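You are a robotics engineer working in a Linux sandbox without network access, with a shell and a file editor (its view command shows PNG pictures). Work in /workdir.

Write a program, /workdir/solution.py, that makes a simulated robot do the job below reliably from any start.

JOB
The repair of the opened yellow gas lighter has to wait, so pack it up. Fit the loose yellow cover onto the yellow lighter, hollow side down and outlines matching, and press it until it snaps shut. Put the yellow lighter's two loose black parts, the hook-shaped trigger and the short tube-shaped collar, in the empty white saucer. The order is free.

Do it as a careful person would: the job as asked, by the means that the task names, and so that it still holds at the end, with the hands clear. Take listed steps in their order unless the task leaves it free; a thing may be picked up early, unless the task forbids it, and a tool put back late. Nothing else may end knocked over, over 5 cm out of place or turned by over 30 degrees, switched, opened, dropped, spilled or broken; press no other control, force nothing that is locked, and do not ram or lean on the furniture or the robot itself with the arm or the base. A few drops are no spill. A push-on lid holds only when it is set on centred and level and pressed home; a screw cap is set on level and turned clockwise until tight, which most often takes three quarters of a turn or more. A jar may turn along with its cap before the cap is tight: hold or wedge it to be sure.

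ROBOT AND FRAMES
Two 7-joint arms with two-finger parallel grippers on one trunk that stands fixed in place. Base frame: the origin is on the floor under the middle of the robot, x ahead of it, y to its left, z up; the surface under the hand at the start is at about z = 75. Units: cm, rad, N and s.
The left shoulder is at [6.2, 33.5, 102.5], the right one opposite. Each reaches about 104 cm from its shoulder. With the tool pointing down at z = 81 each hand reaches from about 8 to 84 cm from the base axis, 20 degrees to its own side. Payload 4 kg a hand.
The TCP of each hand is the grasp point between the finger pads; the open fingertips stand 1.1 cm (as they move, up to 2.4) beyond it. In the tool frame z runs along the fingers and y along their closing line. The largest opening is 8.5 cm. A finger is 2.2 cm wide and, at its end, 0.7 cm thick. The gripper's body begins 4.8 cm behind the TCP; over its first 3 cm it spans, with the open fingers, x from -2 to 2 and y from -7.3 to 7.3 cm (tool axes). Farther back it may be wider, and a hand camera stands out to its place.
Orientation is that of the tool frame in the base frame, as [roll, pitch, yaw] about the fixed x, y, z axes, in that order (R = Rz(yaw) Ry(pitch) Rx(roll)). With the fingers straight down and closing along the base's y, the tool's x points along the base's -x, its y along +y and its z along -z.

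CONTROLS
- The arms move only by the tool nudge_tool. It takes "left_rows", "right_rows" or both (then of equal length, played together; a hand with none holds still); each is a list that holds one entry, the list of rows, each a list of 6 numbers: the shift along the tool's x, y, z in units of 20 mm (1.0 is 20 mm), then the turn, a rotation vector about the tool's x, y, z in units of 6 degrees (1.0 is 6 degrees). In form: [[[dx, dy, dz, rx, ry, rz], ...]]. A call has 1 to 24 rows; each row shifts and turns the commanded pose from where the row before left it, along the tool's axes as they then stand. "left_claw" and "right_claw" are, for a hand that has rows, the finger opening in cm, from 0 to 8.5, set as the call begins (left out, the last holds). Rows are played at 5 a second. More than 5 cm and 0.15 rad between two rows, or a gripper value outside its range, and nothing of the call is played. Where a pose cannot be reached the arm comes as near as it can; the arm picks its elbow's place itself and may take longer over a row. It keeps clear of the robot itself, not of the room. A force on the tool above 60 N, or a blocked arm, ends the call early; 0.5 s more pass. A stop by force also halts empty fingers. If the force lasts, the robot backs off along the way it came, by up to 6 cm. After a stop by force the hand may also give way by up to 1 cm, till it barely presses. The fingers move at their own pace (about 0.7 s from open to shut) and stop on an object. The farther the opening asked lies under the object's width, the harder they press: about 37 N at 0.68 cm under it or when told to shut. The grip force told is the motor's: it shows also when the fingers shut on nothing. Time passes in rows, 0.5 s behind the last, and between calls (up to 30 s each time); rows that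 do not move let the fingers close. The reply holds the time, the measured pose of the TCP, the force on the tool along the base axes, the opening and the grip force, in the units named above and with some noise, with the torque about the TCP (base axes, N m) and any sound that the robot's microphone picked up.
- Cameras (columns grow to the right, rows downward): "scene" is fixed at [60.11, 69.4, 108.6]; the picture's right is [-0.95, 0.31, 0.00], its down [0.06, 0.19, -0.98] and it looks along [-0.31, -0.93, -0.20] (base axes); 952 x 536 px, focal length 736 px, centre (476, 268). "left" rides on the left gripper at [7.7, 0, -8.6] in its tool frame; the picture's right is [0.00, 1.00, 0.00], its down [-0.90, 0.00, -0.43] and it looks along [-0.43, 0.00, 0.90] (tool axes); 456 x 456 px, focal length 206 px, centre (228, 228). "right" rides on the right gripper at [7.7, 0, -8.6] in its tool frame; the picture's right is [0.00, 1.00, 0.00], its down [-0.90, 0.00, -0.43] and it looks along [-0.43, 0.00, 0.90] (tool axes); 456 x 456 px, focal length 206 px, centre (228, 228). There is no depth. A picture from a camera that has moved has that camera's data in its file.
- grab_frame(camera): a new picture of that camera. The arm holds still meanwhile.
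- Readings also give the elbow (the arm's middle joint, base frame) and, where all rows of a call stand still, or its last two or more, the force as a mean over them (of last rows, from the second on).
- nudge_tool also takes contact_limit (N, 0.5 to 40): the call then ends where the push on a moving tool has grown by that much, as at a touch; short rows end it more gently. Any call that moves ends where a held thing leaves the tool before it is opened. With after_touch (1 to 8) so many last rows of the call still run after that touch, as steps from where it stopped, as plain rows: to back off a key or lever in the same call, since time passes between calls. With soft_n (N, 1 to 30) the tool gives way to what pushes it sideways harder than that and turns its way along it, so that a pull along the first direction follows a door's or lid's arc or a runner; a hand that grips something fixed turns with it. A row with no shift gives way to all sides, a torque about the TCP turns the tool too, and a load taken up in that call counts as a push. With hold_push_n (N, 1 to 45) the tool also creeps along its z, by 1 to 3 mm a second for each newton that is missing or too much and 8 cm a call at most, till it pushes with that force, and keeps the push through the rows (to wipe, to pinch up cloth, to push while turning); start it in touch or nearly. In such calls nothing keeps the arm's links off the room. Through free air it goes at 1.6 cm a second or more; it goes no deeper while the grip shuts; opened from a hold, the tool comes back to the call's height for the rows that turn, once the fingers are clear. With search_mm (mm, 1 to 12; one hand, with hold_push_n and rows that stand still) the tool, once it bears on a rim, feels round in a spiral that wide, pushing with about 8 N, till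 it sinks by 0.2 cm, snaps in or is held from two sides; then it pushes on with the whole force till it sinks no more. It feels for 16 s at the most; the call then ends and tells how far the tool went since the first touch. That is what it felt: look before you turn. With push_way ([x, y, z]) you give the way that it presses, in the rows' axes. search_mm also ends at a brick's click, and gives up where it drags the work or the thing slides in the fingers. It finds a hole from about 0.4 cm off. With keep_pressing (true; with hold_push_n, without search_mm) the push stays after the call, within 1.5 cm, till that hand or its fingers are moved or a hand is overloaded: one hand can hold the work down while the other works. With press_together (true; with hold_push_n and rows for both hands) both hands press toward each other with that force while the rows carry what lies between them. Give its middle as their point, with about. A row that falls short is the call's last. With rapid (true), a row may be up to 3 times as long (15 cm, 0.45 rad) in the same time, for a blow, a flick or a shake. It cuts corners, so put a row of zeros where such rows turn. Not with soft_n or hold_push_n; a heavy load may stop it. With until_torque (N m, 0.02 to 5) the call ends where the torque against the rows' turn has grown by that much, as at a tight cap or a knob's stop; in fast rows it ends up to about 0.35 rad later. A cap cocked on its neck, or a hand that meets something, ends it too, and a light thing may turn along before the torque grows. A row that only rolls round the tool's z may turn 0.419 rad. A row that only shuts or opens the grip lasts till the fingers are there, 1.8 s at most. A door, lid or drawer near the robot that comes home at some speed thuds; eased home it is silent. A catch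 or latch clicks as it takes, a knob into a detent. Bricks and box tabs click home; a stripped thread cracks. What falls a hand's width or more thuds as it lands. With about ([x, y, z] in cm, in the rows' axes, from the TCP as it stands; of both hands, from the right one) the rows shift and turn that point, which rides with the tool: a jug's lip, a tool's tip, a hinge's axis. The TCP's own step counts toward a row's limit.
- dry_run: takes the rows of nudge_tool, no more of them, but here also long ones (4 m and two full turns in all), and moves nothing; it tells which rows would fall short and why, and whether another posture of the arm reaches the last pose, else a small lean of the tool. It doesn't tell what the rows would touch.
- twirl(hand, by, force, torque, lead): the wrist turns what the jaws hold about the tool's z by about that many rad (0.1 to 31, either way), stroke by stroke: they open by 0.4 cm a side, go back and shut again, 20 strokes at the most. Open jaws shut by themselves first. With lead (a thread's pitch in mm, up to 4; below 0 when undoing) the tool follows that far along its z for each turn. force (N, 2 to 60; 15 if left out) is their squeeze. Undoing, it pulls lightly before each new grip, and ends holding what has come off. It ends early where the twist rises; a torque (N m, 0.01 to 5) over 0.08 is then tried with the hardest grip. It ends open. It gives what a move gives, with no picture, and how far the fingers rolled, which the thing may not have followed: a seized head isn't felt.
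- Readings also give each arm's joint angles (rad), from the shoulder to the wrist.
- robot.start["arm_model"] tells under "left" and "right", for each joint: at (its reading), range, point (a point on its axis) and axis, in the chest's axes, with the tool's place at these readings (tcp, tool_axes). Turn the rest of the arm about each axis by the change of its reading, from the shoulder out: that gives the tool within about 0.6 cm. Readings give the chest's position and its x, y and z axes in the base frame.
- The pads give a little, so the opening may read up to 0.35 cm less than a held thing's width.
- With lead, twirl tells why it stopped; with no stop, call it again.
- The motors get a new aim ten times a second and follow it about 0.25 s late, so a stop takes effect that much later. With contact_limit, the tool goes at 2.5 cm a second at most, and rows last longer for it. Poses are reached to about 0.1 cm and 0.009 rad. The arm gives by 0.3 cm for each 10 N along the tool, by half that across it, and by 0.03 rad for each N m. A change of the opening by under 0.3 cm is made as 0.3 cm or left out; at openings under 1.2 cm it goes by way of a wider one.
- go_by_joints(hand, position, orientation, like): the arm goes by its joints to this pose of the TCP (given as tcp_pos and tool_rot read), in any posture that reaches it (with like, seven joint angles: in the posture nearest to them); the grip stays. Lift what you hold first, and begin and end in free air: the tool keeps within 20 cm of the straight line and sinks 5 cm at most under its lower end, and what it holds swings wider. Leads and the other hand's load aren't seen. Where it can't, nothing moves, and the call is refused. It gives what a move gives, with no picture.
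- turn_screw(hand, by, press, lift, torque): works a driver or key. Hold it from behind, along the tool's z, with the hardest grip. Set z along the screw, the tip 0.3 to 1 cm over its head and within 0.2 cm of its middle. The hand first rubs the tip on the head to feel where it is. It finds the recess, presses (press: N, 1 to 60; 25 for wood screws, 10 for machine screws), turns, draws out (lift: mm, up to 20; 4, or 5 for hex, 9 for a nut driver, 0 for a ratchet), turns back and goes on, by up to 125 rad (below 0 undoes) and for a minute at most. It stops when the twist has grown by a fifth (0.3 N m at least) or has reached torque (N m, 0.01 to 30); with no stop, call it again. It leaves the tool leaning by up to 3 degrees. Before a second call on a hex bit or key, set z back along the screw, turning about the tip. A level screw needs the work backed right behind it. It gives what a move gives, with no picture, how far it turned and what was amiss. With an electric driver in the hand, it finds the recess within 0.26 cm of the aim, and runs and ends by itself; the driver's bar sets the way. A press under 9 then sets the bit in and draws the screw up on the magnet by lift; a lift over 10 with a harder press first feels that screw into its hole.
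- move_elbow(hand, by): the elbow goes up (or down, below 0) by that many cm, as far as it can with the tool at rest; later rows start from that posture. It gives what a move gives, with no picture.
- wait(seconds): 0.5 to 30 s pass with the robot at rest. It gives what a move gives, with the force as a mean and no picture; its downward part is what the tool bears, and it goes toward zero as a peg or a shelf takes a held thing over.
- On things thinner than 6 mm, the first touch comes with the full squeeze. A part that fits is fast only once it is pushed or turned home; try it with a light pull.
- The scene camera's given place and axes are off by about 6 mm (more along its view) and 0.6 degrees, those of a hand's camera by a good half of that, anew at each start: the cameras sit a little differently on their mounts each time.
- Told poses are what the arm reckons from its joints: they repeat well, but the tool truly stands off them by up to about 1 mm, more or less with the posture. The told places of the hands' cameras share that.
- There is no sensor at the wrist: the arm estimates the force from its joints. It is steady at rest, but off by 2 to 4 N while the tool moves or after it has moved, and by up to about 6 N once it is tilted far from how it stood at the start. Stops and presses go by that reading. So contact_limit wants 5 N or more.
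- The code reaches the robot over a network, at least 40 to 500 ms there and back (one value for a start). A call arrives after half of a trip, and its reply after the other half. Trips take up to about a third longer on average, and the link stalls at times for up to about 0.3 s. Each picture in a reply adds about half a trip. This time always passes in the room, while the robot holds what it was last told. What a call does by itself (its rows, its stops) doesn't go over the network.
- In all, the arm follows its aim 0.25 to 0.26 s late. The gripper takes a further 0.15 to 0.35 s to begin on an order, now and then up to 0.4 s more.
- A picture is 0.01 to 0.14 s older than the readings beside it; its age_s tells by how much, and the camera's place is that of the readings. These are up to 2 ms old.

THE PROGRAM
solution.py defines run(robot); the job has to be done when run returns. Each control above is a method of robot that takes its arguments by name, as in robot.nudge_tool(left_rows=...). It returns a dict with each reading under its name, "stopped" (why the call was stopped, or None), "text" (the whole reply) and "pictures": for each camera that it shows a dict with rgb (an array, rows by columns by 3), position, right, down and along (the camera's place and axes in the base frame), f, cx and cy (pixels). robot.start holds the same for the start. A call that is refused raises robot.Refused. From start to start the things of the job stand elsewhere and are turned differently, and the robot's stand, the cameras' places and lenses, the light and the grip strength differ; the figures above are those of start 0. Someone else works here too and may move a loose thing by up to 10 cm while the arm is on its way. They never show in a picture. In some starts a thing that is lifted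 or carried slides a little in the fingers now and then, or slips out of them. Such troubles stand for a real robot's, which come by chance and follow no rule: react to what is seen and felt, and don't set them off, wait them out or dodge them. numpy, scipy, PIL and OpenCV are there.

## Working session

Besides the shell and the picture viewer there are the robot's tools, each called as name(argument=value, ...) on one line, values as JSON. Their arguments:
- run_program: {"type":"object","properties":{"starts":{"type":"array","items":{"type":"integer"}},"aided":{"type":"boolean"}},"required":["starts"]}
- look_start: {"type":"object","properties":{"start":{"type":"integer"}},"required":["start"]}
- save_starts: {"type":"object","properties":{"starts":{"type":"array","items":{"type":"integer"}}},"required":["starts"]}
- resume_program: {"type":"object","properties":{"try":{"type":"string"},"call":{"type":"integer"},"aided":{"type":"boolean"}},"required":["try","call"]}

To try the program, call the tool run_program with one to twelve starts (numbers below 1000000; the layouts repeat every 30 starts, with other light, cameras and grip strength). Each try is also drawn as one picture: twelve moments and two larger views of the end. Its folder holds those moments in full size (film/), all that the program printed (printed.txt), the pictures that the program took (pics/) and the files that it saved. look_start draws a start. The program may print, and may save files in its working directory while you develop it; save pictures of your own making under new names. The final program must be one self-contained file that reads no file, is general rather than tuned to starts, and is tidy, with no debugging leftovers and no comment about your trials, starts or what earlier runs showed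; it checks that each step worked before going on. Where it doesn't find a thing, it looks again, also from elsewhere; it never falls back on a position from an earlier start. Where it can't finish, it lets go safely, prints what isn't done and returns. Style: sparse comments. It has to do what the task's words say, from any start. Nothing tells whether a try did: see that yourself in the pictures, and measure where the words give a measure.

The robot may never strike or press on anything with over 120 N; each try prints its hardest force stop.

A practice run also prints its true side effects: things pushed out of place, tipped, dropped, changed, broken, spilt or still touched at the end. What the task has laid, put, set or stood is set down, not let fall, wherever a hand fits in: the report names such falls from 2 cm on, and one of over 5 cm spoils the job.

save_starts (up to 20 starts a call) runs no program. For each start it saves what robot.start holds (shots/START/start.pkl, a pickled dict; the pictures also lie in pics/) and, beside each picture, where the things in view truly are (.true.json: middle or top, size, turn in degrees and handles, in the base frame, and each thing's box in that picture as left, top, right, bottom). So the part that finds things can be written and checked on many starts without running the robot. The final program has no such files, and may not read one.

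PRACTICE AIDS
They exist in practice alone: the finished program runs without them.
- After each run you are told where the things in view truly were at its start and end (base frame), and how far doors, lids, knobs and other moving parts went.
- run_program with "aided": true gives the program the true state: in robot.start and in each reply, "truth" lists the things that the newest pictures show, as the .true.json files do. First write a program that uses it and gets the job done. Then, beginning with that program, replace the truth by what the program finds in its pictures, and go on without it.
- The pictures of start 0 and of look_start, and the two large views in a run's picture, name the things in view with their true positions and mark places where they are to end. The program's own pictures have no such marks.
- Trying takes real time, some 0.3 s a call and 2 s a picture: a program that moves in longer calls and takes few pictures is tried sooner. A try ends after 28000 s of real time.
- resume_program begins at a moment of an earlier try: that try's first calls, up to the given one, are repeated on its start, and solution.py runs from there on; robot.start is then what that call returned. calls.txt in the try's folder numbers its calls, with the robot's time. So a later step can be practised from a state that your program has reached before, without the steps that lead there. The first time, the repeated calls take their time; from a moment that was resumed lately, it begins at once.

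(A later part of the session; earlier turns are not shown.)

```bash
cd /workdir; cat runs/015_start1/trace.txt | cut -c1-200 | head -150; ls runs/015_start1 runs/015_start1/film
```

```text
go (right <45.10 -30.38 104.05 y179.9 l-0.0,-0.1>)  -> True t1 z104.05 o8.53 g0 F[-0.1, 0.0, 0.0]   
go (right <32.00 -48.00 103.00 y0.0 l0.0,0.0>)  -> True t8 z103.10 o8.53 g0 F[-0.8, 1.9, 2.1]   
go (left <38.00 14.00 103.00 y0.0 l0.0,0.0> 8.50 4.00)  -> True t14 z102.96 o8.53 g0 F[-0.9, 1.2, -1.0]   
look 0 <37.95 14.16 103.02 y0.2 l-0.3,-0.0>
go (left <38.00 22.00 103.00 y0.0 l0.0,0.0> 8.50 4.00)  -> True t15 z103.03 o8.53 g0 F[-1.0, -0.8, -1.2]   
look 1 <37.98 21.99 103.06 y0.0 l-0.1,0.1>
go (left <37.98 21.99 103.06 y0.0 l-0.1,0.1>)  -> True t16 z102.99 o8.53 g0 F[-0.9, -0.7, -1.4]   
go (left <32.00 48.00 103.00 y0.0 l0.0,0.0>)  -> True t19 z103.04 o8.53 g0 F[-0.7, 0.6, -0.1]   
go (right <38.00 -24.00 103.00 y0.0 l0.0,0.0> 8.50 4.00)  -> True t21 z103.10 o8.53 g0 F[-1.5, 1.0, 0.9]   
look 2 <38.05 -24.05 103.10 y-0.1 l0.0,-0.1>
go (right <38.00 -16.00 103.00 y0.0 l0.0,0.0> 8.50 4.00)  -> True t23 z102.95 o8.53 g0 F[-1.4, 1.4, 0.4]   
look 3 <38.04 -16.07 102.97 y0.2 l-0.0,0.1>
go (right <54.00 -8.00 103.00 y0.0 l0.0,-17.2> 8.50 4.00)  -> True t25 z103.02 o8.53 g0 F[-1.0, 2.1, 0.3]   
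look 4 <53.98 -8.11 103.04 y-0.1 l0.2,-17.2>
go (right <54.00 -0.00 103.00 y0.0 l0.0,-17.2> 8.50 4.00)  -> True t27 z102.96 o8.53 g0 F[-1.8, 1.1, 0.0]   
look 5 <53.98 0.05 102.95 y-0.0 l-0.3,-16.9>
see_shells (#1 lighter [39.2  14.07] 32)  -> ((1.85 <37.12 0.58 75.55 y0.2 l0.0,0.0>)) 
see_shells (#0 lighter [39.2  14.07] 32)  -> ((1.88 <37.13 0.57 75.48 y-0.0 l0.0,0.0>)) 
see_shells (#3 lighter [ 39.26 -24.02] 32)  -> ((1.84 <36.92 0.45 75.70 y-0.3 l-0.1,0.1>)) 
see_shells (#2 lighter [ 39.26 -24.02] 32)  -> ((1.80 <36.92 0.43 75.78 y-0.4 l0.0,0.0>)) 
see_shells (#5 lighter [56.61 -8.06] 32)  -> ((1.34 <36.73 0.39 75.33 y0.7 l-0.0,0.1>)) 
see_shells (#4 lighter [56.61 -8.06] 32)  -> ((1.81 <36.86 0.46 75.60 y0.1 l-0.1,0.2>)) 
go (right <53.98 0.05 102.95 y-0.0 l-0.3,-16.9>)  -> True t32 z102.96 o8.53 g0 F[-1.7, 0.8, -0.2]   
go (right <32.00 -48.00 103.00 y0.0 l0.0,0.0>)  -> True t36 z102.87 o8.53 g0 F[-1.1, 3.1, -0.4]   
go (left <34.39 3.49 91.00 y-46.8 l0.0,0.0> 8.50 4.00)  -> True t40 z90.86 o8.53 g0 F[-2.6, 0.9, -1.5]   
look 6 <34.54 3.63 90.86 y-47.1 l0.4,-0.2>
see_shells (#6 lighter [37.13  0.57] 16) {'spread': '(0.80 0.01 0.01)'} -> ((1.84 <37.40 0.82 75.54 y-0.2 l-0.0,0.1>)) 
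see_shells (#1 cover [39.2  14.07] 32)  -> ((1.99 <42.17 13.78 74.64 y-90.1 l0.1,-0.0>)) 
see_shells (#0 cover [39.2  14.07] 32)  -> ((1.99 <42.18 13.78 74.55 y-90.2 l0.1,-0.0>) (0.90 <42.33 12.53 74.99 y-89.5 l0.0,0.0>)) 
see_shells (#3 cover [ 39.26 -24.02] 32)  -> ((1.62 <41.99 13.76 74.80 y-90.1 l0.0,0.0>)) 
see_shells (#2 cover [ 39.26 -24.02] 32)  -> ((1.10 <41.98 13.86 74.74 y-90.0 l-0.0,0.0>)) 
see_shells (#5 cover [56.61 -8.06] 32)  -> ((0.97 <41.96 13.67 74.89 y-90.2 l0.0,0.0>)) 
see_shells (#4 cover [56.61 -8.06] 32)  -> () 
go (left <38.67 15.70 91.00 y-28.7 l0.0,0.0> 8.50 4.00)  -> True t48 z90.97 o8.53 g0 F[-0.7, 1.4, -0.6]   
look 7 <38.62 15.55 91.00 y-28.6 l-0.1,0.1>
see_shells (#7 cover [42.18 13.78] 16) {'spread': '(0.80 0.10 0.10)'} -> ((1.97 <42.34 13.98 74.67 y-90.2 l0.7,0.1>) (0.97 <34.15 0.08 74.28 y9.4 l1.1,-22.4>)) 
go (left <42.35 13.55 82.50 y-90.2 l0.0,0.0> 8.50 4.00)  -> True t52 z82.52 o8.53 g0 F[-1.3, 1.8, -0.8]   
look 8 <42.38 13.57 82.56 y-90.1 l0.2,0.1>
see_shells (#8 cover [42.34 13.98] 12) {'spread': '(0.80 0.10 0.10)'} -> ((1.94 <42.71 14.07 74.68 y-90.1 l0.6,-0.6>) (0.88 <42.81 12.28 75.12 y-89.7 l8.2,14.6>)) 
take_sighting ( <42.71 14.07 74.68 y-90.1 l0.6,-0.6>)  -> None | left  rise0.32
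clearance ( <42.70 13.67 77.25 y-90.1 l0.0,0.0> 4.20 5.60)  -> 0.03 | left  rise0.32
go (left <42.70 13.67 78.85 y-90.1 l0.0,0.0>) {'claw': '5.60'} -> True t54 z78.86 o5.64 g0 F[-1.0, 0.5, -0.9]   lig[43.1, 0.5, 75.7]/0.0/0 cov[42.5, 13.7, 75.5]/-90.0/0
go (left <42.70 13.67 76.05 y-90.1 l0.0,0.0>) {'step': '0.12', 'contact_limit': '5.00'} -> False t59 z76.99 o5.64 g0 F[0.2, 0.5, -0.4] the force on the tool changed by  lig[43.1, 0.5, 75.7]/0.0/0 cov[
go (left <42.70 13.67 77.23 y-90.1 l0.0,0.0>)  -> True t59 z77.21 o5.64 g0 F[-1.6, 1.7, -2.0]   lig[43.1, 0.5, 75.7]/0.0/0 cov[42.5, 13.7, 75.5]/-90.0/0
set_claw (left 0)  -> None t62 z77.25 o4.16 g34 F[-1.7, 0.9, -0.9]   lig[43.1, 0.5, 75.7]/0.0/0 cov[42.5, 13.7, 75.5]/-90.0/0
pick ()  -> True | left  rise0.32
go (left <42.70 13.67 80.30 y-90.1 l0.0,0.0>) {'step': '1'} -> True t63 z80.26 o4.16 g34 F[-0.8, 0.1, -1.5]   
go (left <33.83 7.34 80.30 y-0.2 l0.0,0.0>) {'step': '3'} -> True t66 z80.30 o4.16 g33 F[-0.4, 0.2, -0.7]   
look 9 <33.69 7.44 80.31 y-0.4 l0.2,-0.2>
see_shells (#9 cover [33.3   7.45] 2 78.05)  -> ((1.29 <33.49 7.48 78.09 y-2.7 l0.1,0.1>)) 
held_cover ( #9)  -> <-0.20 0.04 -2.22 y-2.3 l0.1,0.3> | left  rise0.32
see_shells (#9 lighter [37.4   0.82] 12) {'spread': '(0.07 0.01 0.01)'} -> ((1.52 <37.23 0.65 75.91 y0.0 l0.1,0.2>)) 
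sight_both ()  -> <-0.20 0.04 -2.22 y-2.3 l0.1,0.3> | left  rise0.32
DROP -0.4 0.6 0
go (left <37.03 1.22 79.33 y2.3 l-0.0,-0.1>) {'step': '1.50'} -> True t69 z79.26 o4.16 g34 F[-1.9, 0.9, -1.5]   lig[43.1, 0.5, 75.7]/0.0/0 cov[37.0, 1.1, 77.4]/0.0/1
set_claw (left 5.00)  -> None t71 z79.29 o5.00 g0 F[-2.1, 1.3, -0.9]   lig[43.1, 0.5, 75.7]/0.0/0 cov[37.1, 1.1, 76.6]/-1.0/11
go (left <37.03 1.22 80.30 y2.3 l-0.0,-0.1>) {'step': '1'} -> True t72 z80.24 o5.00 g0 F[-2.0, -0.4, -1.6]   
set_claw (left 6.20)  -> None t74 z80.24 o6.20 g0 F[-1.9, -0.3, -1.6]   
go (left <37.03 1.22 82.50 y2.3 l-0.0,-0.1>)  -> True t75 z82.52 o6.20 g0 F[0.2, 1.3, -1.8]   
go (left <37.04 1.22 82.50 y2.3 l0.0,0.0> 8.50 4.00)  -> True t76 z82.50 o8.53 g0 F[-0.1, 1.2, -1.5]   
look 10 <37.12 1.23 82.54 y2.3 l-0.4,0.3>
see_shells (#10 cover [36.64  1.21] 12) {'spread': '(0.80 0.10 0.10)'} -> ((0.99 <34.43 0.89 76.42 y-2.5 l-6.7,-17.3>)) 
go (left <34.15 1.13 82.50 y-2.5 l0.0,0.0> 8.50 4.00)  -> True t78 z82.45 o8.53 g0 F[-1.1, 0.5, -0.3]   
look 11 <34.11 1.19 82.49 y-2.5 l0.3,-0.1>
see_shells (#11 cover [34.43  0.89] 12) {'spread': '(0.80 0.10 0.10)'} -> () 
see_cover_askew (#11 <37.23 0.65 75.91 y0.0 l0.1,0.2>)  -> <36.73 0.90 76.15 y0.0 l0.0,0.0> 
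go (left <37.13 0.90 82.50 y0.0 l0.0,0.0> 8.50 4.00)  -> True t80 z82.41 o8.53 g0 F[-1.0, -0.3, -1.4]   
look 12 <37.20 0.89 82.46 y0.1 l-0.2,0.1>
see_shells (#12 cover [36.73  0.9 ] 12) {'spread': '(0.80 0.10 0.10)'} -> () 
see_cover_askew (#12 <37.23 0.65 75.91 y0.0 l0.1,0.2>)  -> <36.73 0.90 76.15 y0.0 l0.0,0.0> 
take_sighting ( <36.73 0.90 76.15 y0.0 l0.0,0.0>)  -> None | left  rise0.32
clearance ( <37.13 0.90 78.40 y0.0 l0.0,0.0> 4.20 5.60)  -> 0.28 | left  rise0.32
go (left <37.13 0.90 80.00 y0.0 l0.0,0.0>) {'claw': '5.60'} -> True t82 z79.99 o5.60 g0 F[-1.0, 1.3, -0.9]   
go (left <37.13 0.90 78.30 y0.0 l0.0,0.0>) {'step': '0.12', 'contact_limit': '5.00'} -> True t86 z78.34 o5.60 g0 F[-0.6, 1.3, -1.2]   lig[43.1, 0.5, 75.7]/0.0/0 cov[37.1, 1.1, 76.6]/-1.0/11
set_claw (left 0)  -> None t87 z78.71 o0.84 g34 F[-0.9, 3.4, 3.6] the force on the tool passed its  lig[43.3, -6.0, 75.7]/0.0/0 cov[37.3, 0.8, 77.0]/0.0/93
go (left <37.20 0.86 78.71 y0.2 l0.3,-0.3>) {'claw': '5.60'} -> True t89 z78.60 o5.60 g0 F[-1.0, 1.4, -0.8]   lig[43.3, -6.0, 75.7]/0.0/0 cov[37.4, 1.8, 76.2]/0.0/150
set_claw (left 6.80)  -> None t91 z78.60 o6.80 g0 F[-0.9, 1.2, -0.8]   lig[43.3, -6.0, 75.7]/0.0/0 cov[37.5, 2.3, 75.4]/1.0/180
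go (left <37.20 0.86 82.50 y0.2 l0.3,-0.3>)  -> True t92 z82.43 o6.80 g0 F[-1.1, 1.2, -2.0]   
pick ()  -> False | left  rise0.32
go (left <37.13 0.90 82.50 y0.0 l0.0,0.0> 8.50 4.00)  -> True t93 z82.39 o8.48 g0 F[-0.8, 1.3, -1.6]   
look 13 <37.03 0.84 82.43 y0.1 l-0.3,-0.1>
see_shells (#13 cover [36.73  0.9 ] 12) {'spread': '(0.80 0.10 0.10)'} -> () 
see_cover_askew (#13 <37.23 0.65 75.91 y0.0 l0.1,0.2>)  -> None 
go (left <34.00 3.82 91.00 y-46.9 l0.0,0.0> 8.50 4.00)  -> True t96 z90.97 o8.48 g0 F[-1.2, 0.7, -1.3]   
look 14 <34.14 3.90 91.02 y-47.4 l0.1,-0.0>
see_shells (#14 cover [36.73  0.9 ] 16) {'spread': '(0.80 0.10 0.10)'} -> () 
go (left <35.00 23.00 105.00 y34.4 l0.0,0.0> 8.50 4.00)  -> True t100 z104.95 o8.48 g0 F[-1.7, 1.4, 0.4]   
look 15 <34.72 22.92 104.98 y34.6 l-0.1,0.0>
go (left <35.00 31.00 105.00 y34.4 l0.0,0.0> 8.50 4.00)  -> True t102 z105.03 o8.48 g0 F[-1.5, 1.2, -1.6]   
look 16 <35.04 31.00 105.06 y34.6 l-0.0,0.0>
go (left <35.04 31.00 105.06 y34.6 l-0.0,0.0>)  -> True t103 z105.03 o8.48 g0 F[-1.4, 1.1, -1.2]   
go (left <32.00 48.00 103.00 y0.0 l0.0,0.0>)  -> True t105 z102.92 o8.48 g0 F[-0.4, 0.5, -1.1]   
go (right <35.00 -15.00 105.00 y34.4 l0.0,0.0> 8.50 4.00)  -> True t108 z104.97 o8.53 g0 F[-1.2, 1.7, 0.1]   
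look 17 <35.06 -14.98 104.97 y34.3 l0.1,-0.3>
go (right <35.00 -7.00 105.00 y34.4 l0.0,0.0> 8.50 4.00)  -> True t110 z104.91 o8.53 g0 F[-1.3, 1.0, 1.3]   
look 18 <34.94 -6.96 104.93 y34.3 l-0.1,-0.3>
go (right <51.00 1.00 105.00 y35.6 l0.0,-17.2> 8.50 4.00)  -> True t112 z105.11 o8.53 g0 F[-0.5, 2.1, 0.1]   
look 19 <50.91 1.13 105.09 y35.7 l0.3,-16.8>
go (right <51.00 9.00 105.00 y35.6 l0.0,-17.2> 8.50 4.00)  -> True t114 z104.76 o8.53 g0 F[-0.2, 1.9, -0.7]   
look 20 <50.92 9.02 104.96 y35.8 l0.1,-17.2>
see_shells (#16 cover [35.78 23.57] 32)  -> () 
see_shells (#15 cover [35.78 23.57] 32)  -> ((1.25 <37.14 2.14 75.36 y-7.7 l0.0,0.0>) (1.13 <37.32 -7.43 73.93 y-1.4 l0.1,-0.0>)) 
see_shells (#18 cover [ 36.06 -14.27] 32)  -> ((1.21 <37.07 1.97 74.92 y-8.0 l0.0,0.0>)) 
see_shells (#17 cover [ 36.06 -14.27] 32)  -> ((1.15 <37.12 1.97 75.07 y-8.9 l-0.0,0.0>)) 
see_shells (#20 cover [53.28  1.86] 32)  -> ((1.26 <37.06 1.84 75.04 y-8.1 l0.0,0.0>)) 
see_shells (#19 cover [53.28  1.86] 32)  -> () 
go (right <50.92 9.02 104.96 y35.8 l0.1,-17.2>)  -> True t119 z104.93 o8.53 g0 F[-0.1, 1.2, -1.2]   
go (right <32.00 -48.00 103.00 y0.0 l0.0,0.0>)  -> True t123 z103.04 o8.53 g0 F[-1.2, 3.0, 0.6]   
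go (left <34.32 4.82 91.00 y-45.6 l0.0,0.0> 8.50 4.00)  -> True t126 z90.74 o8.48 g0 F[-1.8, 0.8, -1.3]   
look 21 <34.30 4.77 90.85 y-45.6 l0.2,0.3>
see_shells (#21 cover [37.12  1.97] 16) {'spread': '(0.80 0.10 0.10)'} -> () 
go (left <35.00 5.00 105.00 y-34.4 l0.0,0.0> 8.50 4.00)  -> True t129 z105.10 o8.48 g0 F[-1.1, 0.2, -2.6]   
look 22 <35.01 5.07 105.07 y-34.7 l0.0,-0.3>
go (left <35.00 13.00 105.00 y-34.4 l0.0,0.0> 8.50 4.00)  -> True t130 z104.91 o8.48 g0 F[-0.9, 1.4, -1.6]   
look 23 <34.93 13.06 104.96 y-34.2 l-0.1,0.2>
go (left <34.93 13.06 104.96 y-34.2 l-0.1,0.2>)  -> True t131 z104.91 o8.48 g0 F[-1.5, 1.6, -1.5]   
go (left <32.00 48.00 103.00 y0.0 l0.0,0.0>)  -> True t134 z102.96 o8.48 g0 F[-1.1, 1.0, -1.7]   
go (right <35.00 -33.00 105.00 y-34.4 l0.0,0.0> 8.50 4.00)  -> True t136 z105.00 o8.53 g0 F[-0.6, 2.1, 1.1]   
look 24 <35.00 -33.13 105.01 y-34.5 l-0.3,-0.3>
go (right <35.00 -25.00 105.00 y-34.4 l0.0,0.0> 8.50 4.00)  -> True t138 z105.05 o8.53 g0 F[-1.3, -0.2, 0.2]   
look 25 <34.97 -24.95 105.03 y-34.4 l-0.1,0.1>
go (right <51.00 -17.00 105.00 y-35.6 l0.0,-17.2> 8.50 4.00)  -> True t139 z104.96 o8.53 g0 F[-2.2, 0.2, 0.1]   
look 26 <51.04 -17.00 105.03 y-35.6 l0.3,-16.9>
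go (right <51.00 -9.00 105.00 y-35.6 l0.0,-17.2> 8.50 4.00)  -> True t141 z104.94 o8.53 g0 F[-0.2, -0.6, 0.6]   
look 27 <50.93 -9.04 104.96 y-35.7 l0.2,-17.4>
see_shells (#23 cover [36.02  4.3 ] 32)  -> ((1.23 <37.22 2.55 74.84 y-8.3 l0.0,0.0>)) 
see_shells (#22 cover [36.02  4.3 ] 32)  -> ((1.22 <37.29 2.68 75.02 y-8.2 l0.0,-0.0>)) 
see_shells (#25 cover [ 36.04 -33.82] 32)  -> () 
see_shells (#24 cover [ 36.04 -33.82] 32)  -> () 
see_shells (#27 cover [ 53.45 -17.63] 32)  -> ((1.23 <36.73 2.83 74.76 y-8.1 l0.0,-0.0>)) 
see_shells (#26 cover [ 53.45 -17.63] 32)  -> ((1.21 <36.60 3.15 74.57 y-7.9 l0.0,-0.0>)) 
go (right <50.93 -9.04 104.96 y-35.7 l0.2,-17.4>)  -> True t146 z104.95 o8.53 g0 F[-0.1, -0.7, 0.5]   
go (right <32.00 -48.00 103.00 y0.0 l0.0,0.0>)  -> True t150 z103.15 o8.53 g0 F[-2.2, 0.5, -0.4]   
go (left <34.45 5.50 91.00 y-44.7 l0.0,0.0> 8.50 4.00)  -> True t154 z91.04 o8.48 g0 F[-1.3, 0.5, -1.0]   
look 28 <34.56 5.54 91.07 y-44.7 l-0.1,-0.1>
see_shells (#28 cover [37.29  2.68] 16) {'spread': '(0.80 0.10 0.10)'} -> () 
go (left <38.00 14.00 103.00 y0.0 l0.0,0.0> 8.50 4.00)  -> True t157 z102.94 o8.48 g0 F[-0.6, 1.0, -1.3]   
look 29 <37.91 14.05 103.01 y-0.1 l-0.1,-0.2>
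go (left <38.00 22.00 103.00 y0.0 l0.0,0.0> 8.50 4.00)  -> True t159 z103.02 o8.48 g0 F[-0.9, 0.2, -0.1]   
look 30 <38.00 21.96 103.05 y0.2 l0.1,0.2>
go (left <38.00 21.96 103.05 y0.2 l0.1,0.2>)  -> True t160 z103.02 o8.48 g0 F[-0.7, 0.4, -0.3]   
go (left <32.00 48.00 103.00 y0.0 l0.0,0.0>)  -> True t163 z102.98 o8.48 g0 F[0.0, 0.5, -2.5]   
go (right <38.00 -24.00 103.00 y0.0 l0.0,0.0> 8.50 4.00)  -> True t166 z103.04 o8.53 g0 F[-0.1, 2.7, 1.6]   
look 31 <38.11 -24.01 103.03 y0.2 l-0.4,-0.1>
go (right <38.00 -16.00 103.00 y0.0 l0.0,0.0> 8.50 4.00)  -> True t167 z103.05 o8.53 g0 F[-0.4, 1.3, 0.6]   
look 32 <37.98 -16.00 103.02 y0.0 l0.1,0.1>
go (right <54.00 -8.00 103.00 y0.0 l0.0,-17.2> 8.50 4.00)  -> True t170 z103.10 o8.53 g0 F[-1.8, 2.3, 0.1]   
look 33 <54.03 -7.97 103.08 y-0.2 l0.0,-17.0>
go (right <54.00 -0.00 103.00 y0.0 l0.0,-17.2> 8.50 4.00)  -> True t171 z102.91 o8.53 g0 F[-2.2, 0.6, -0.2]   
look 34 <53.93 0.07 102.94 y-0.0 l-0.0,-17.6>
runs/015_start1:
calls.txt
film
film.png
log.pkl
pics
printed.txt
solution.py
trace.txt

runs/015_start1/film:
00_0s.png
01_13s.png
02_32s.png
03_48s.png
04_59s.png
05_78s.png
06_91s.png
07_108s.png
08_126s.png
09_141s.png
10_170s.png
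11_184s.png
```

```bash
cd /workdir; cat dev/head.py dev/vision.py; cat dev/hook.py
```

```text
"""Packs up the opened yellow lighter: cover on, trigger and collar into the white saucer.

Lengths are in cm. Poses are 4 x 4 matrices in the base frame with z up. A hand's pose lies at its
TCP, with x toward its camera and y along the closing line of the fingers.
"""
import itertools

import cv2
import numpy as np
from scipy.ndimage import gaussian_filter1d, map_coordinates
from scipy.spatial.transform import Rotation

TABLE = 75.0
TABLE_EDGE = 20.5
SHELL_DEPTH = 0.9
SAUCER_RADIUS = 7.45
SAUCER_HEIGHT = 2.0

# The outline that cover and lighter share in their parting plane, x toward the barrel. Each row:
# x, y, height of the upright wall, radius of the rounding above it, height at which the wall begins.
# The loose parts as they lie, with x along the finger pads of their best grip.
TRIGGER = np.array([
    (0.05, 1.44), (-0.32, 1.2), (-1.04, 1.19), (-1.12, 0.2), (-1.08, -0.26), (-2.27, -0.24),
    (-2.27, -0.6), (-1.09, -0.62), (-0.71, -1.07), (-0.69, -1.45), (2.3, -1.43), (2.3, -1.09),
    (0.61, -1.04), (0.19, -0.53), (0, 0.13), (0, 0.84),
])
COLLAR = np.array([(-1.4, -0.8), (1.4, -0.8), (1.4, 0.8), (-1.4, 0.8)])
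PART_SHAPES = {'trigger': TRIGGER, 'collar': COLLAR}
PART_HEIGHTS = {'trigger': 0.8, 'collar': 1.7}


def turn(vector):
    return Rotation.from_rotvec(vector).as_matrix()


def wrap(angle):
    return (angle + np.pi) % (2 * np.pi) - np.pi


def pose(x=0.0, y=0.0, z=0.0, yaw=0.0, lean=(0.0, 0.0)):
    result = np.eye(4)
    result[:3, :3] = turn([*lean, 0]) @ turn([0, 0, yaw])
    result[:3, 3] = x, y, z
    return result


def angles(frame):
    """The yaw and the lean that pose() would take."""
    axis = np.cross([0, 0, 1], frame[:3, 2])
    lean = axis / np.sinc(np.arctan2(np.linalg.norm(axis), frame[2, 2]) / np.pi)
    level = turn(-lean) @ frame[:3, :3]
    return np.arctan2(level[1, 0], level[0, 0]), lean[:2]


def tilt(frame):
    return np.linalg.norm(angles(frame)[1])


def placed(frame, points):
    return points @ frame[:3, :3].T + frame[:3, 3]


def at_height(frame, z):
    return pose(z=z - frame[2, 3]) @ frame


def raised(frame, by):
    return pose(z=by) @ frame


def levelled(frame, z):
    return pose(*frame[:2, 3], z, np.arctan2(frame[1, 0], frame[0, 0]))


def distance(a, b):
    return np.linalg.norm(a[:2, 3] - b[:2, 3])


def mismatch(a, b):
    """How far the ends of a shell lie apart between two poses, seen from above."""
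    ends = np.array([(-7.8, 0, 0), (7.8, 0, 0)])
    return np.linalg.norm((placed(a, ends) - placed(b, ends))[:, :2], axis=1).max()


def ramp(value, low, high):
    return np.clip((value - low) / (high - low), 0, 1)


def disc(radius):
    return cv2.getStructuringElement(cv2.MORPH_ELLIPSE, (2 * round(radius) + 1,) * 2)


class View:
    """A picture of a hand camera."""

    def __init__(self, picture, opening):
        self.rgb = picture['rgb'].astype(np.float32)
        self.position = np.array(picture['position'], float)
        u, _, vt = np.linalg.svd(np.c_[picture['right'], picture['down'], picture['along']])
        self.axes = u @ vt
        self.frame = np.block([[self.axes, self.position[:, None]], [0, 0, 0, 1]])
        self.focal = picture['f']
        self.centre = np.array([picture['cx'], picture['cy']]) - 0.5
        self.clear = self.beside_gripper(opening)
        red, green, blue = np.moveaxis(self.rgb, 2, 0)
        self.warmth = red - blue
        table = green[green > 1.15 * red + 10]
        self.table_level = np.median(table) if table.size > 2000 else 0.6 * np.median(green)

    def beside_gripper(self, opening):
        tip = np.interp(opening, [0, 4.2, 5.6, 8.5], [0, 34, 47, 76])
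        top = np.interp(opening, [0, 4.2, 8.5], [12, 13, 24])
        side = np.array([(0, 135), (tip - 2, 135), (tip - 9, 55), (tip - 9, top), (tip + 30, top),
                         (tip + 55, 62), (tip + 115, 72), (260, 135), (260, 260), (0, 260)])
        mask = np.ones(self.rgb.shape[:2], np.uint8)
        for sign in (1, -1):
            corners = side * (sign, 1) * self.focal / 206 + self.centre
            cv2.fillPoly(mask, [corners.round().astype(np.int32)], 0)
        return mask

    def project(self, points):
        local = (points - self.position) @ self.axes
        return self.centre + self.focal * local[..., :2] / np.maximum(local[..., 2:], 0.1)

    def sample(self, image, pixels, order=1):
        return map_coordinates(image, [pixels[..., 1], pixels[..., 0]], order=order)


class Plan:
    """A view laid flat on a level plane, with how yellow, dark and white each cell is."""

    def __init__(self, view, z, cell, centre, reach):
        steps = np.arange(-reach, reach, cell)
        self.x, self.y = np.meshgrid(centre[0] + steps, centre[1] + steps)
        self.z, self.cell = z, cell
        pixels = view.project(np.dstack([self.x, self.y, np.full_like(self.x, z)])).astype(np.float32)
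        rgb = cv2.remap(view.rgb, pixels, None, cv2.INTER_LINEAR, borderMode=cv2.BORDER_REPLICATE)
        self.seen = (cv2.remap(view.clear, pixels, None, cv2.INTER_NEAREST) > 0) & (self.x > TABLE_EDGE)
        red, green, blue = np.moveaxis(rgb, 2, 0)
        self.value = value = rgb.max(2)
        self.yellow = ramp(red - blue, 20, 45) * ramp(green - blue, 5, 20)
        ground = cv2.morphologyEx(cv2.blur(value, (3, 3)), cv2.MORPH_CLOSE, disc(1.8 / cell))
        ground = np.clip(ground, 1, 1.1 * view.table_level)
        self.dark = ramp(value / ground, 0.85, 0.6) * ramp(red - blue, 45, 25)
        self.white = ramp(red / (green + 1), 0.8, 0.9) * ramp(blue / view.table_level, 0.6, 0.8)

    def stencil(self, rings, margin):
        half = int((np.linalg.norm(rings[0], axis=1).max() + margin) / self.cell) + 2
        size = 2 * half + 1
        inside = np.zeros((4 * size, 4 * size), np.uint8)
        cv2.fillPoly(inside, [(4 * (ring / self.cell + half) + 1.5).round().astype(np.int32) for ring in rings], 1)
        gap = cv2.distanceTransform(1 - inside, cv2.DIST_L2, 3) * self.cell / 4
        around = (gap > 0.25 * margin) & (gap < margin)
        weights = (inside / inside.sum() - around / around.sum()).astype(np.float32)
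        return 16 * cv2.resize(weights, (size, size), interpolation=cv2.INTER_AREA)

    def matches(self, cue, rings, margin, least, turns=60, faces=(1,)):
        """Where the cue fills a shape and not its surroundings: (score, pose), the best first."""
        field = np.where(self.seen, cue - 0.5, 0).astype(np.float32)
        scores = np.full(field.shape, -1.0, np.float32)
        choice = np.zeros(field.shape, int)
        options = [pose(yaw=2 * np.pi * i / turns) @ np.diag([1, face, 1, 1])
                   for face in faces for i in range(turns)]
        for i, option in enumerate(options):
            stencil = self.stencil([ring[:, :2] @ option[:2, :2].T for ring in rings], margin)
            score = cv2.filter2D(field, -1, stencil, borderType=cv2.BORDER_CONSTANT)
            choice[score > scores] = i
            scores = np.maximum(scores, score)
        found = []
        while len(found) < 6 and scores.max() > least:
            spot = np.unravel_index(scores.argmax(), scores.shape)
            frame = pose(self.x[spot], self.y[spot], self.z) @ options[choice[spot]]
            found.append((scores[spot], frame))
            scores[self.within(frame, max(2.0, 0.7 * np.ptp(rings[0][:, 1])))] = -1
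        return found

    def parts(self, name, least):
        faces = (1, -1) if name == 'trigger' else (1,)
        return self.matches(self.dark, [PART_SHAPES[name]], 0.7, least, faces=faces)

    def within(self, frame, radius):
        return np.hypot(self.x - frame[0, 3], self.y - frame[1, 3]) < radius

    def box(self, frame, x_range, y_range):
        offset = np.dstack([self.x - frame[0, 3], self.y - frame[1, 3]])
        x, y = np.moveaxis(offset @ frame[:2, :2], 2, 0)
        return (x > x_range[0]) & (x < x_range[1]) & (y > y_range[0]) & (y < y_range[1])


def edge_samples(ring):
    """Points every quarter centimetre along a ring, each followed by its outward normal."""
    samples = []
    for a, b in zip(ring, np.roll(ring, -1, axis=0)):
        dx, dy = (b - a)[:2]
        length = np.hypot(dx, dy)
        count = max(1, round(length / 0.25))
        samples += [[*(a + (b - a) * (i + 0.5) / count), dy / length, -dx / length] for i in range(count)]
    return np.array(samples)


def shell_edges():
    outer, hole = edge_samples(SHELL), edge_samples(FINGER_HOLE)
    barrel = outer[:, 0] > 6.7
    flame_lever = (abs(outer[:, 0] + 1.9) < 0.5) & (outer[:, 1] < 0)
    guard = (hole[:, 0] > 1.1) & (hole[:, 1] > 0.3)
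    return {'cover': np.vstack([outer, hole]),
            'lighter': np.vstack([outer[~barrel & ~flame_lever], hole[guard]])}


EDGES = shell_edges()


def silhouette(view, name, frame):
    """The shell's edge in the picture, and the outward normals there."""
    edges = EDGES[name]
    xy, (wall, radius, foot), normal = edges[:, :2], edges[:, 2:5].T, edges[:, 5:]
    up = 1 if name == 'cover' else -1
    eye = (view.position - frame[:3, 3]) @ frame[:3, :3]
    slope = np.maximum(up * ((xy - eye[:2]) * normal).sum(1) / eye[2], 0)
    secant = np.hypot(1, slope)
    z = np.where(slope > 0, wall + radius * slope / secant, foot)
    points = np.c_[xy - normal * (radius * (1 - 1 / secant))[:, None], up * z]
    pixels = view.project(placed(frame, points))
    along = view.project(placed(frame, points + 0.05 * np.c_[-normal[:, 1], normal[:, 0], 0 * z])) - pixels
    along /= np.linalg.norm(along, axis=1, keepdims=True) + 1e-9
    return pixels, np.c_[-along[:, 1], along[:, 0]]


def edge_offsets(view, pixels, normals, reach):
    """How far out the yellow ends along each normal, and where that can be told."""
    steps = np.arange(-reach - 2, reach + 2.01, 0.5)
    profile = view.sample(view.warmth, pixels[:, None] + normals[:, None] * steps[:, None])
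    fall = -2 * gaussian_filter1d(profile, 1.0, axis=1, order=1)
    rows = np.arange(len(pixels))
    peak = (fall * np.exp(-0.5 * (steps / (0.8 * reach)) ** 2))[:, 4:-4].argmax(1) + 4
    for _ in range(2):
        peak += np.array([fall[rows, peak + k] for k in (-1, 0, 1)]).argmax(0) - 1
    a, b, c = (fall[rows, peak + k] for k in (-1, 0, 1))
    offsets = steps[peak] + 0.5 * np.clip(0.5 * (a - c) / (a - 2 * b + c - 1e-6), -1, 1)
    outside = pixels + normals * (offsets[:, None] + 3)
    usable = ((b > 8) & (view.sample(view.clear, outside, 0) > 0) & (view.sample(view.clear, pixels, 0) > 0)
              & (view.sample(view.warmth, outside) < 35) & (view.sample(view.rgb.min(2), outside) < 235))
    return offsets, usable


def fit_shell(view, name, start, spread):
    """The pose at which the shell's edge meets the picture, and the share of the edge that does.

    The spread tells how unsure the height, roll and pitch of the starting pose are.
    """
    def moved(v):
        return start @ pose(*v[:4], v[4:6])

    values = np.zeros(7)  # shift, yaw, lean, bloom in pixels
    prior = np.array([3, 3, spread[0], 0.5, *spread[1:], 0.4]) ** -2.0
    for reach in (10, 10, 8, 6, 5, 4, 3, 2.5, 2.5, 2.5):
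        pixels, normals = silhouette(view, name, moved(values))
        errors, usable = edge_offsets(view, pixels + normals * values[6], normals, reach)
        slopes = [((silhouette(view, name, moved(values + step))[0] - pixels) * normals).sum(1) / 1e-4
                  for step in 1e-4 * np.eye(7)[:6]]
        jacobian = np.array(slopes + [np.ones(len(pixels))])
        weights = usable / (1 + (errors / (0.4 * reach - 0.6)) ** 2) ** 2 / max(0.3, reach / 6) ** 2
        values += np.linalg.solve((jacobian * weights) @ jacobian.T + np.diag(prior),
                                  (jacobian * weights) @ errors - prior * values)
    strayed = np.linalg.norm(values[:3]) > 2.5 or abs(values[6]) > 1.5
    return moved(values), 0 if strayed else np.mean(usable & (abs(errors) < 0.7))


def is_open(view, frame):
    """The open lighter shows its black igniter where the cover is yellow, or white with glare."""
    x, y = np.meshgrid(np.linspace(-1.8, -0.4, 8), np.linspace(0.4, 1.0, 6))
    pixels = view.project(placed(frame, np.dstack([x, y, np.full_like(x, 0.3)])))
    red, warmth = (np.median(view.sample(image, pixels)) for image in (view.rgb[..., 0], view.warmth))
    return view.sample(view.clear, pixels, 0).mean() > 0.5 and red < 235 and warmth < min(40, 0.55 * red)


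def see_shells(view, name, centre, reach, z=None, spread=(0.8, 0.005, 0.005)):
    """The cover or the open lighter near a place: (score, pose), the best first."""
    if z is None:
        z = TABLE + (SHELL_DEPTH if name == 'lighter' else 0)
    plan = Plan(view, z + (0.4 if name == 'cover' else -0.1), 0.25, centre, reach + 9)
    found = []
    for score, frame in plan.matches(plan.yellow, [SHELL, FINGER_HOLE], 1.2, 0.35):
        if np.linalg.norm(frame[:2, 3] - centre[:2]) < 1.4 * reach:
            fitted, share = fit_shell(view, name, at_height(frame, z), spread)
            if share > 0.4 and is_open(view, fitted) == (name == 'lighter'):
                found.append((score + share, fitted))
    return sorted(found, key=lambda item: -item[0])


def best(found):
    return found[0][1] if found else None


def see_cover_askew(view, lighter):
    """The rough pose of a cover that lies on the lighter so that their edges run together."""
    z = TABLE + SHELL_DEPTH + 0.25
    plan = Plan(view, z + 0.4, 0.25, lighter[:2, 3], 11)
    frame = best(plan.matches(plan.yellow, [SHELL], 1.2, 0.65))
    if frame is None or mismatch(frame, lighter) > 2 or is_open(view, lighter):
        return None
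    return pose(*frame[:2, 3], z, angles(lighter)[0])


def see_saucers(view, centre, reach, least=0.7):
    plan = Plan(view, TABLE + SAUCER_HEIGHT, 0.15, centre, reach + 9)
    rim = SAUCER_RADIUS * np.array([(np.cos(a), np.sin(a)) for a in np.arange(0, 2 * np.pi, 0.1)])
    return plan.matches(plan.white, [rim], 1.2, least, turns=1)


def see_parts(view, name, centre, reach):
    return Plan(view, TABLE + PART_HEIGHTS[name] / 2, 0.15, centre, reach + 3).parts(name, 0.42)


def confirm_parts(view, name, centre):
    """The poses near a place where a dark thing of the part's shape and size lies, and their plan."""
    plan = Plan(view, TABLE + PART_HEIGHTS[name] / 2, 0.1, centre, 15)
    rivals = [match for other in PART_SHAPES if other != name for match in plan.parts(other, 0.6)]
    _, blobs = cv2.connectedComponents(((plan.dark > 0.5) & plan.seen).astype(np.uint8))
    frames = []
    for score, frame in plan.parts(name, 0.62):
        beaten = any(rival > score and distance(place, frame) < 2 for rival, place in rivals)
        area = np.isin(blobs, blobs[plan.within(frame, 1.0) & (blobs > 0)]).sum() * plan.cell ** 2
        if not beaten and 2.8 < area < 8.5:
            frames.append(frame)
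    return frames, plan


def parts_in_saucer(view, saucer):
    plan = Plan(view, TABLE + 1.0, 0.1, saucer[:2, 3], 10)
    inside = plan.within(saucer, SAUCER_RADIUS - 0.8) & plan.seen
    plan.dark = inside * ramp(plan.value / np.median(plan.value[inside]), 0.65, 0.5)
    area = plan.dark.sum() * plan.cell ** 2
    if area < 2.0:
        return set()
    if area > 7.0:
        return set(PART_SHAPES)
    return {max(PART_SHAPES, key=lambda name: plan.parts(name, -1)[0][0])}


# ---- practice instrumentation ----
import pickle as _pk
np.set_printoptions(precision=2, suppress=True, linewidth=200)
_LOG = []; _TR = open('trace.txt', 'w')
def _f(v):
    if isinstance(v, np.ndarray) and v.shape == (4, 4):
        y, l = np.arctan2(v[1, 0], v[0, 0]), angles(v)[1]
        return '<%.2f %.2f %.2f y%.1f l%.1f,%.1f>' % (*v[:3, 3], np.degrees(y), *np.degrees(l))
    if isinstance(v, (list, tuple)): return '(' + ' '.join(_f(x) for x in v) + ')'
    if isinstance(v, Arm): return v.side
    if isinstance(v, (float, np.floating)): return '%.2f' % v
    if isinstance(v, (View, Plan)): return '#%s' % getattr(v, 'n', '')
    if isinstance(v, (CoverJob, PartsJob, Survey)) or callable(v): return ''
    return str(v)
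def _t(*a): print(*a, file=_TR, flush=True)
def _wrap(owner, name, post=None):
    fn = owner[name] if isinstance(owner, dict) else getattr(owner, name)
    def w(*a, **k):
        r = fn(*a, **k)
        _t(name, _f(a), {x: _f(y) for x, y in k.items()} or '', '->', _f(r), post(*a) if post else '')
        return r
    if isinstance(owner, dict): owner[name] = w
    else: setattr(owner, name, w)
def _st(arm, *a):
    r = arm.body.readings
    tr = ' '.join('%s%s/%s/%s' % (t['name'].split()[-1][:3], t['centre'], t['yaw'], t['tilt']) for t in r.get('truth', []) if t['name'] in ('lighter cover', 'gas lighter')) if arm.aim[2, 3] < 80 else ''
    return 't%.0f z%.2f o%.2f g%.0f F%s %s %s %s' % (r['time'], arm.read('tcp_pos')[2], arm.opening, arm.read('finger_force'), arm.read('contact_force'), (r['stopped'] or '').split('): ')[-1][:32], r.get('heard') or '', tr)
_look = Arm.look
def _l(self):
    v = _look(self); v.n = len(_LOG)
    _LOG.append(dict(tag=self.side, opening=self.opening, hand=self.aim, pic=dict(rgb=v.rgb.astype(np.uint8), position=v.position, right=v.axes[:, 0], down=v.axes[:, 1], along=v.axes[:, 2], f=v.focal, cx=228., cy=228.)))
    _t('look', v.n, _f(self.aim)); return v
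Arm.look = _l
for _n in ('go', 'set_claw'): _wrap(Arm, _n, _st)
for _n in ('see_shells', 'see_cover_askew', 'see_saucers', 'see_parts', 'confirm_parts', 'parts_in_saucer'): _wrap(globals(), _n)
for _n in ('pick', 'held_cover', 'sight_both', 'lower_cover', 'check', 'press_with_fingertips', 'pull_clear', 'clearance', 'take_sighting'): _wrap(CoverJob, _n, lambda j, *a: '| %s %s rise%.2f' % (j.arm.side, 'flip' if j.flip[0, 0] < 0 else '', j.arm.camera_rise))
for _n in ('pick', 'find', 'choose_grip'): _wrap(PartsJob, _n)
_run = run
def run(robot):
    try: _run(robot)
    finally: _pk.dump(_LOG, open('log.pkl', 'wb')); print('pictures', len(_LOG))
```

```bash
cd /workdir; grep -n "DROP" runs/015_start3/trace.txt; awk '/DROP/{c++} c>=2' runs/015_start3/trace.txt | cut -c1-230 | head -50
```

```text
54:DROP -0.4 0.6 0
93:DROP -0.4 -0.6 0
DROP -0.4 -0.6 0
go (left <37.51 14.91 79.26 y1.0 l0.0,-0.6>) {'step': '1.50'} -> True t113 z79.14 o4.19 g29 F[-0.2, 0.4, -0.7]   lig[43.1, 15.5, 75.7]/0.0/0 cov[37.1, 14.9, 77.3]/0.0/0
set_claw (left 5.00)  -> None t115 z79.18 o5.08 g0 F[-0.1, 0.7, -0.8]   lig[43.1, 15.5, 75.7]/0.0/0 cov[37.1, 14.6, 76.6]/3.0/29
go (left <37.51 14.91 80.30 y1.0 l0.0,-0.6>) {'step': '1'} -> True t116 z80.23 o5.08 g0 F[-1.0, 1.1, -2.0]   
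set_claw (left 6.28)  -> None t118 z80.22 o6.27 g0 F[-0.9, 1.1, -2.0]   
go (left <37.51 14.91 82.50 y1.0 l0.0,-0.6>)  -> True t119 z82.50 o6.27 g0 F[-1.2, 0.2, -1.3]   
go (left <37.54 14.91 82.50 y1.0 l0.0,0.0> 8.50 4.00)  -> True t120 z82.48 o8.51 g0 F[-0.5, 0.3, -0.9]   
look 13 <37.46 14.94 82.47 y0.9 l0.1,-0.1>
see_shells (#13 cover [37.14 14.91] 12) {'spread': '(0.80 0.10 0.10)'} -> () 
see_cover_askew (#13 <37.47 15.48 75.85 y0.4 l0.1,0.2>)  -> <37.47 15.23 76.15 y0.4 l0.0,0.0> 
take_sighting ( <37.47 15.23 76.15 y0.4 l0.0,0.0>)  -> None | left  rise-0.15
clearance ( <37.87 15.24 78.40 y0.4 l0.0,0.0> 4.20 5.60)  -> 0.28 | left  rise-0.15
go (left <37.87 15.24 80.00 y0.4 l0.0,0.0>) {'claw': '5.60'} -> True t123 z79.96 o5.64 g0 F[-0.6, 1.2, -0.6]   
go (left <37.87 15.24 78.30 y0.4 l0.0,0.0>) {'step': '0.12', 'contact_limit': '5.00'} -> True t126 z78.35 o5.64 g0 F[1.0, -0.6, 0.0]   lig[43.1, 15.5, 75.7]/0.0/0 cov[37.1, 14.6, 76.6]/3.0/29
set_claw (left 0)  -> None t128 z79.10 o0.79 g29 F[-0.9, -3.7, 15.7]   lig[42.3, 20.8, 76.8]/12.0/88 cov[37.2, 15.1, 77.0]/0.0/98
go (left <37.87 15.24 78.30 y0.4 l0.0,0.0>) {'claw': '5.60'} -> False t131 z79.10 o5.61 g0 F[-1.3, 1.3, -0.4]   lig[42.3, 20.8, 76.8]/12.0/88 cov[37.3, 13.5, 75.4]/7.0/180
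set_claw (left 6.81)  -> None t133 z79.10 o6.80 g0 F[-1.2, 1.2, -0.4]   lig[42.3, 20.8, 76.8]/12.0/87 cov[37.3, 13.5, 75.4]/7.0/180
go (left <37.96 14.86 82.50 y0.2 l-0.4,-0.1>)  -> False t134 z81.79 o6.80 g0 F[1.9, -1.6, -0.2]   
pick ()  -> False | left  rise-0.15
go (left <37.82 15.26 82.50 y0.7 l0.0,0.3>)  -> True t134 z82.49 o6.80 g0 F[0.4, 0.7, -1.7]   
go (left <37.87 15.24 82.50 y0.4 l0.0,0.0> 8.50 4.00)  -> True t136 z82.46 o8.51 g0 F[-0.1, 0.5, -1.7]   
look 14 <38.03 15.20 82.46 y0.1 l0.1,-0.1>
see_shells (#14 cover [37.47 15.23] 12) {'spread': '(0.80 0.10 0.10)'} -> () 
see_cover_askew (#14 <37.47 15.48 75.85 y0.4 l0.1,0.2>)  -> None 
go (left <34.02 17.25 91.00 y-30.3 l0.0,0.0> 8.50 4.00)  -> True t138 z91.07 o8.51 g0 F[0.0, 0.8, -0.1]   
look 15 <33.93 17.24 91.03 y-30.1 l-0.1,-0.1>
see_shells (#15 cover [37.47 15.23] 16) {'spread': '(0.80 0.10 0.10)'} -> () 
go (left <35.00 23.00 105.00 y34.4 l0.0,0.0> 8.50 4.00)  -> True t142 z105.01 o8.51 g0 F[1.0, 0.8, -0.9]   
look 16 <35.00 23.01 104.96 y34.3 l-0.2,0.2>
go (left <35.00 31.00 105.00 y34.4 l0.0,0.0> 8.50 4.00)  -> True t144 z104.98 o8.51 g0 F[0.6, 2.0, -1.4]   
look 17 <35.10 30.91 105.02 y34.1 l0.1,-0.2>
go (left <35.10 30.91 105.02 y34.1 l0.1,-0.2>)  -> True t145 z104.98 o8.51 g0 F[0.7, 2.1, -1.5]   
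go (left <32.00 48.00 103.00 y0.0 l0.0,0.0>)  -> True t147 z103.04 o8.51 g0 F[0.0, 0.3, -0.4]   
go (right <35.00 -15.00 105.00 y34.4 l0.0,0.0> 8.50 4.00)  -> True t150 z104.95 o8.51 g0 F[0.6, 0.5, 2.3]   
look 18 <34.91 -15.07 104.93 y34.5 l-0.3,-0.3>
go (right <35.00 -7.00 105.00 y34.4 l0.0,0.0> 8.50 4.00)  -> True t151 z105.03 o8.51 g0 F[2.2, -0.3, 2.1]   
look 19 <34.94 -6.96 105.03 y34.5 l0.0,0.2>
go (right <51.00 1.00 105.00 y35.6 l0.0,-17.2> 8.50 4.00)  -> True t153 z105.11 o8.51 g0 F[-0.3, -0.1, 0.4]   
look 20 <51.08 1.00 105.00 y35.4 l-0.2,-17.1>
go (right <51.00 9.00 105.00 y35.6 l0.0,-17.2> 8.50 4.00)  -> True t155 z105.19 o8.51 g0 F[0.0, -1.5, 1.6]   
look 21 <50.94 9.07 105.11 y35.8 l0.3,-17.3>
see_shells (#17 cover [35.92 23.67] 32)  -> ((0.99 <37.35 16.18 75.11 y1.8 l-0.0,-0.0>)) 
see_shells (#16 cover [35.92 23.67] 32)  -> ((1.01 <37.23 16.20 75.03 y0.7 l-0.0,-0.0>)) 
see_shells (#19 cover [ 36.02 -14.31] 32)  -> () 
see_shells (#18 cover [ 36.02 -14.31] 32)  -> () 
see_shells (#21 cover [53.57  1.76] 32)  -> () 
see_shells (#20 cover [53.57  1.76] 32)  -> () 
go (right <50.94 9.07 105.11 y35.8 l0.3,-17.3>)  -> True t160 z105.18 o8.51 g0 F[0.1, -1.9, 1.4]   
go (right <32.00 -48.00 103.00 y0.0 l0.0,0.0>)  -> True t164 z102.93 o8.51 g0 F[2.3, -0.7, 0.8]   
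go (left <33.73 18.15 91.00 y-29.1 l0.0,0.0> 8.50 4.00)  -> True t168 z91.06 o8.51 g0 F[1.6, -0.1, -0.8]   
```

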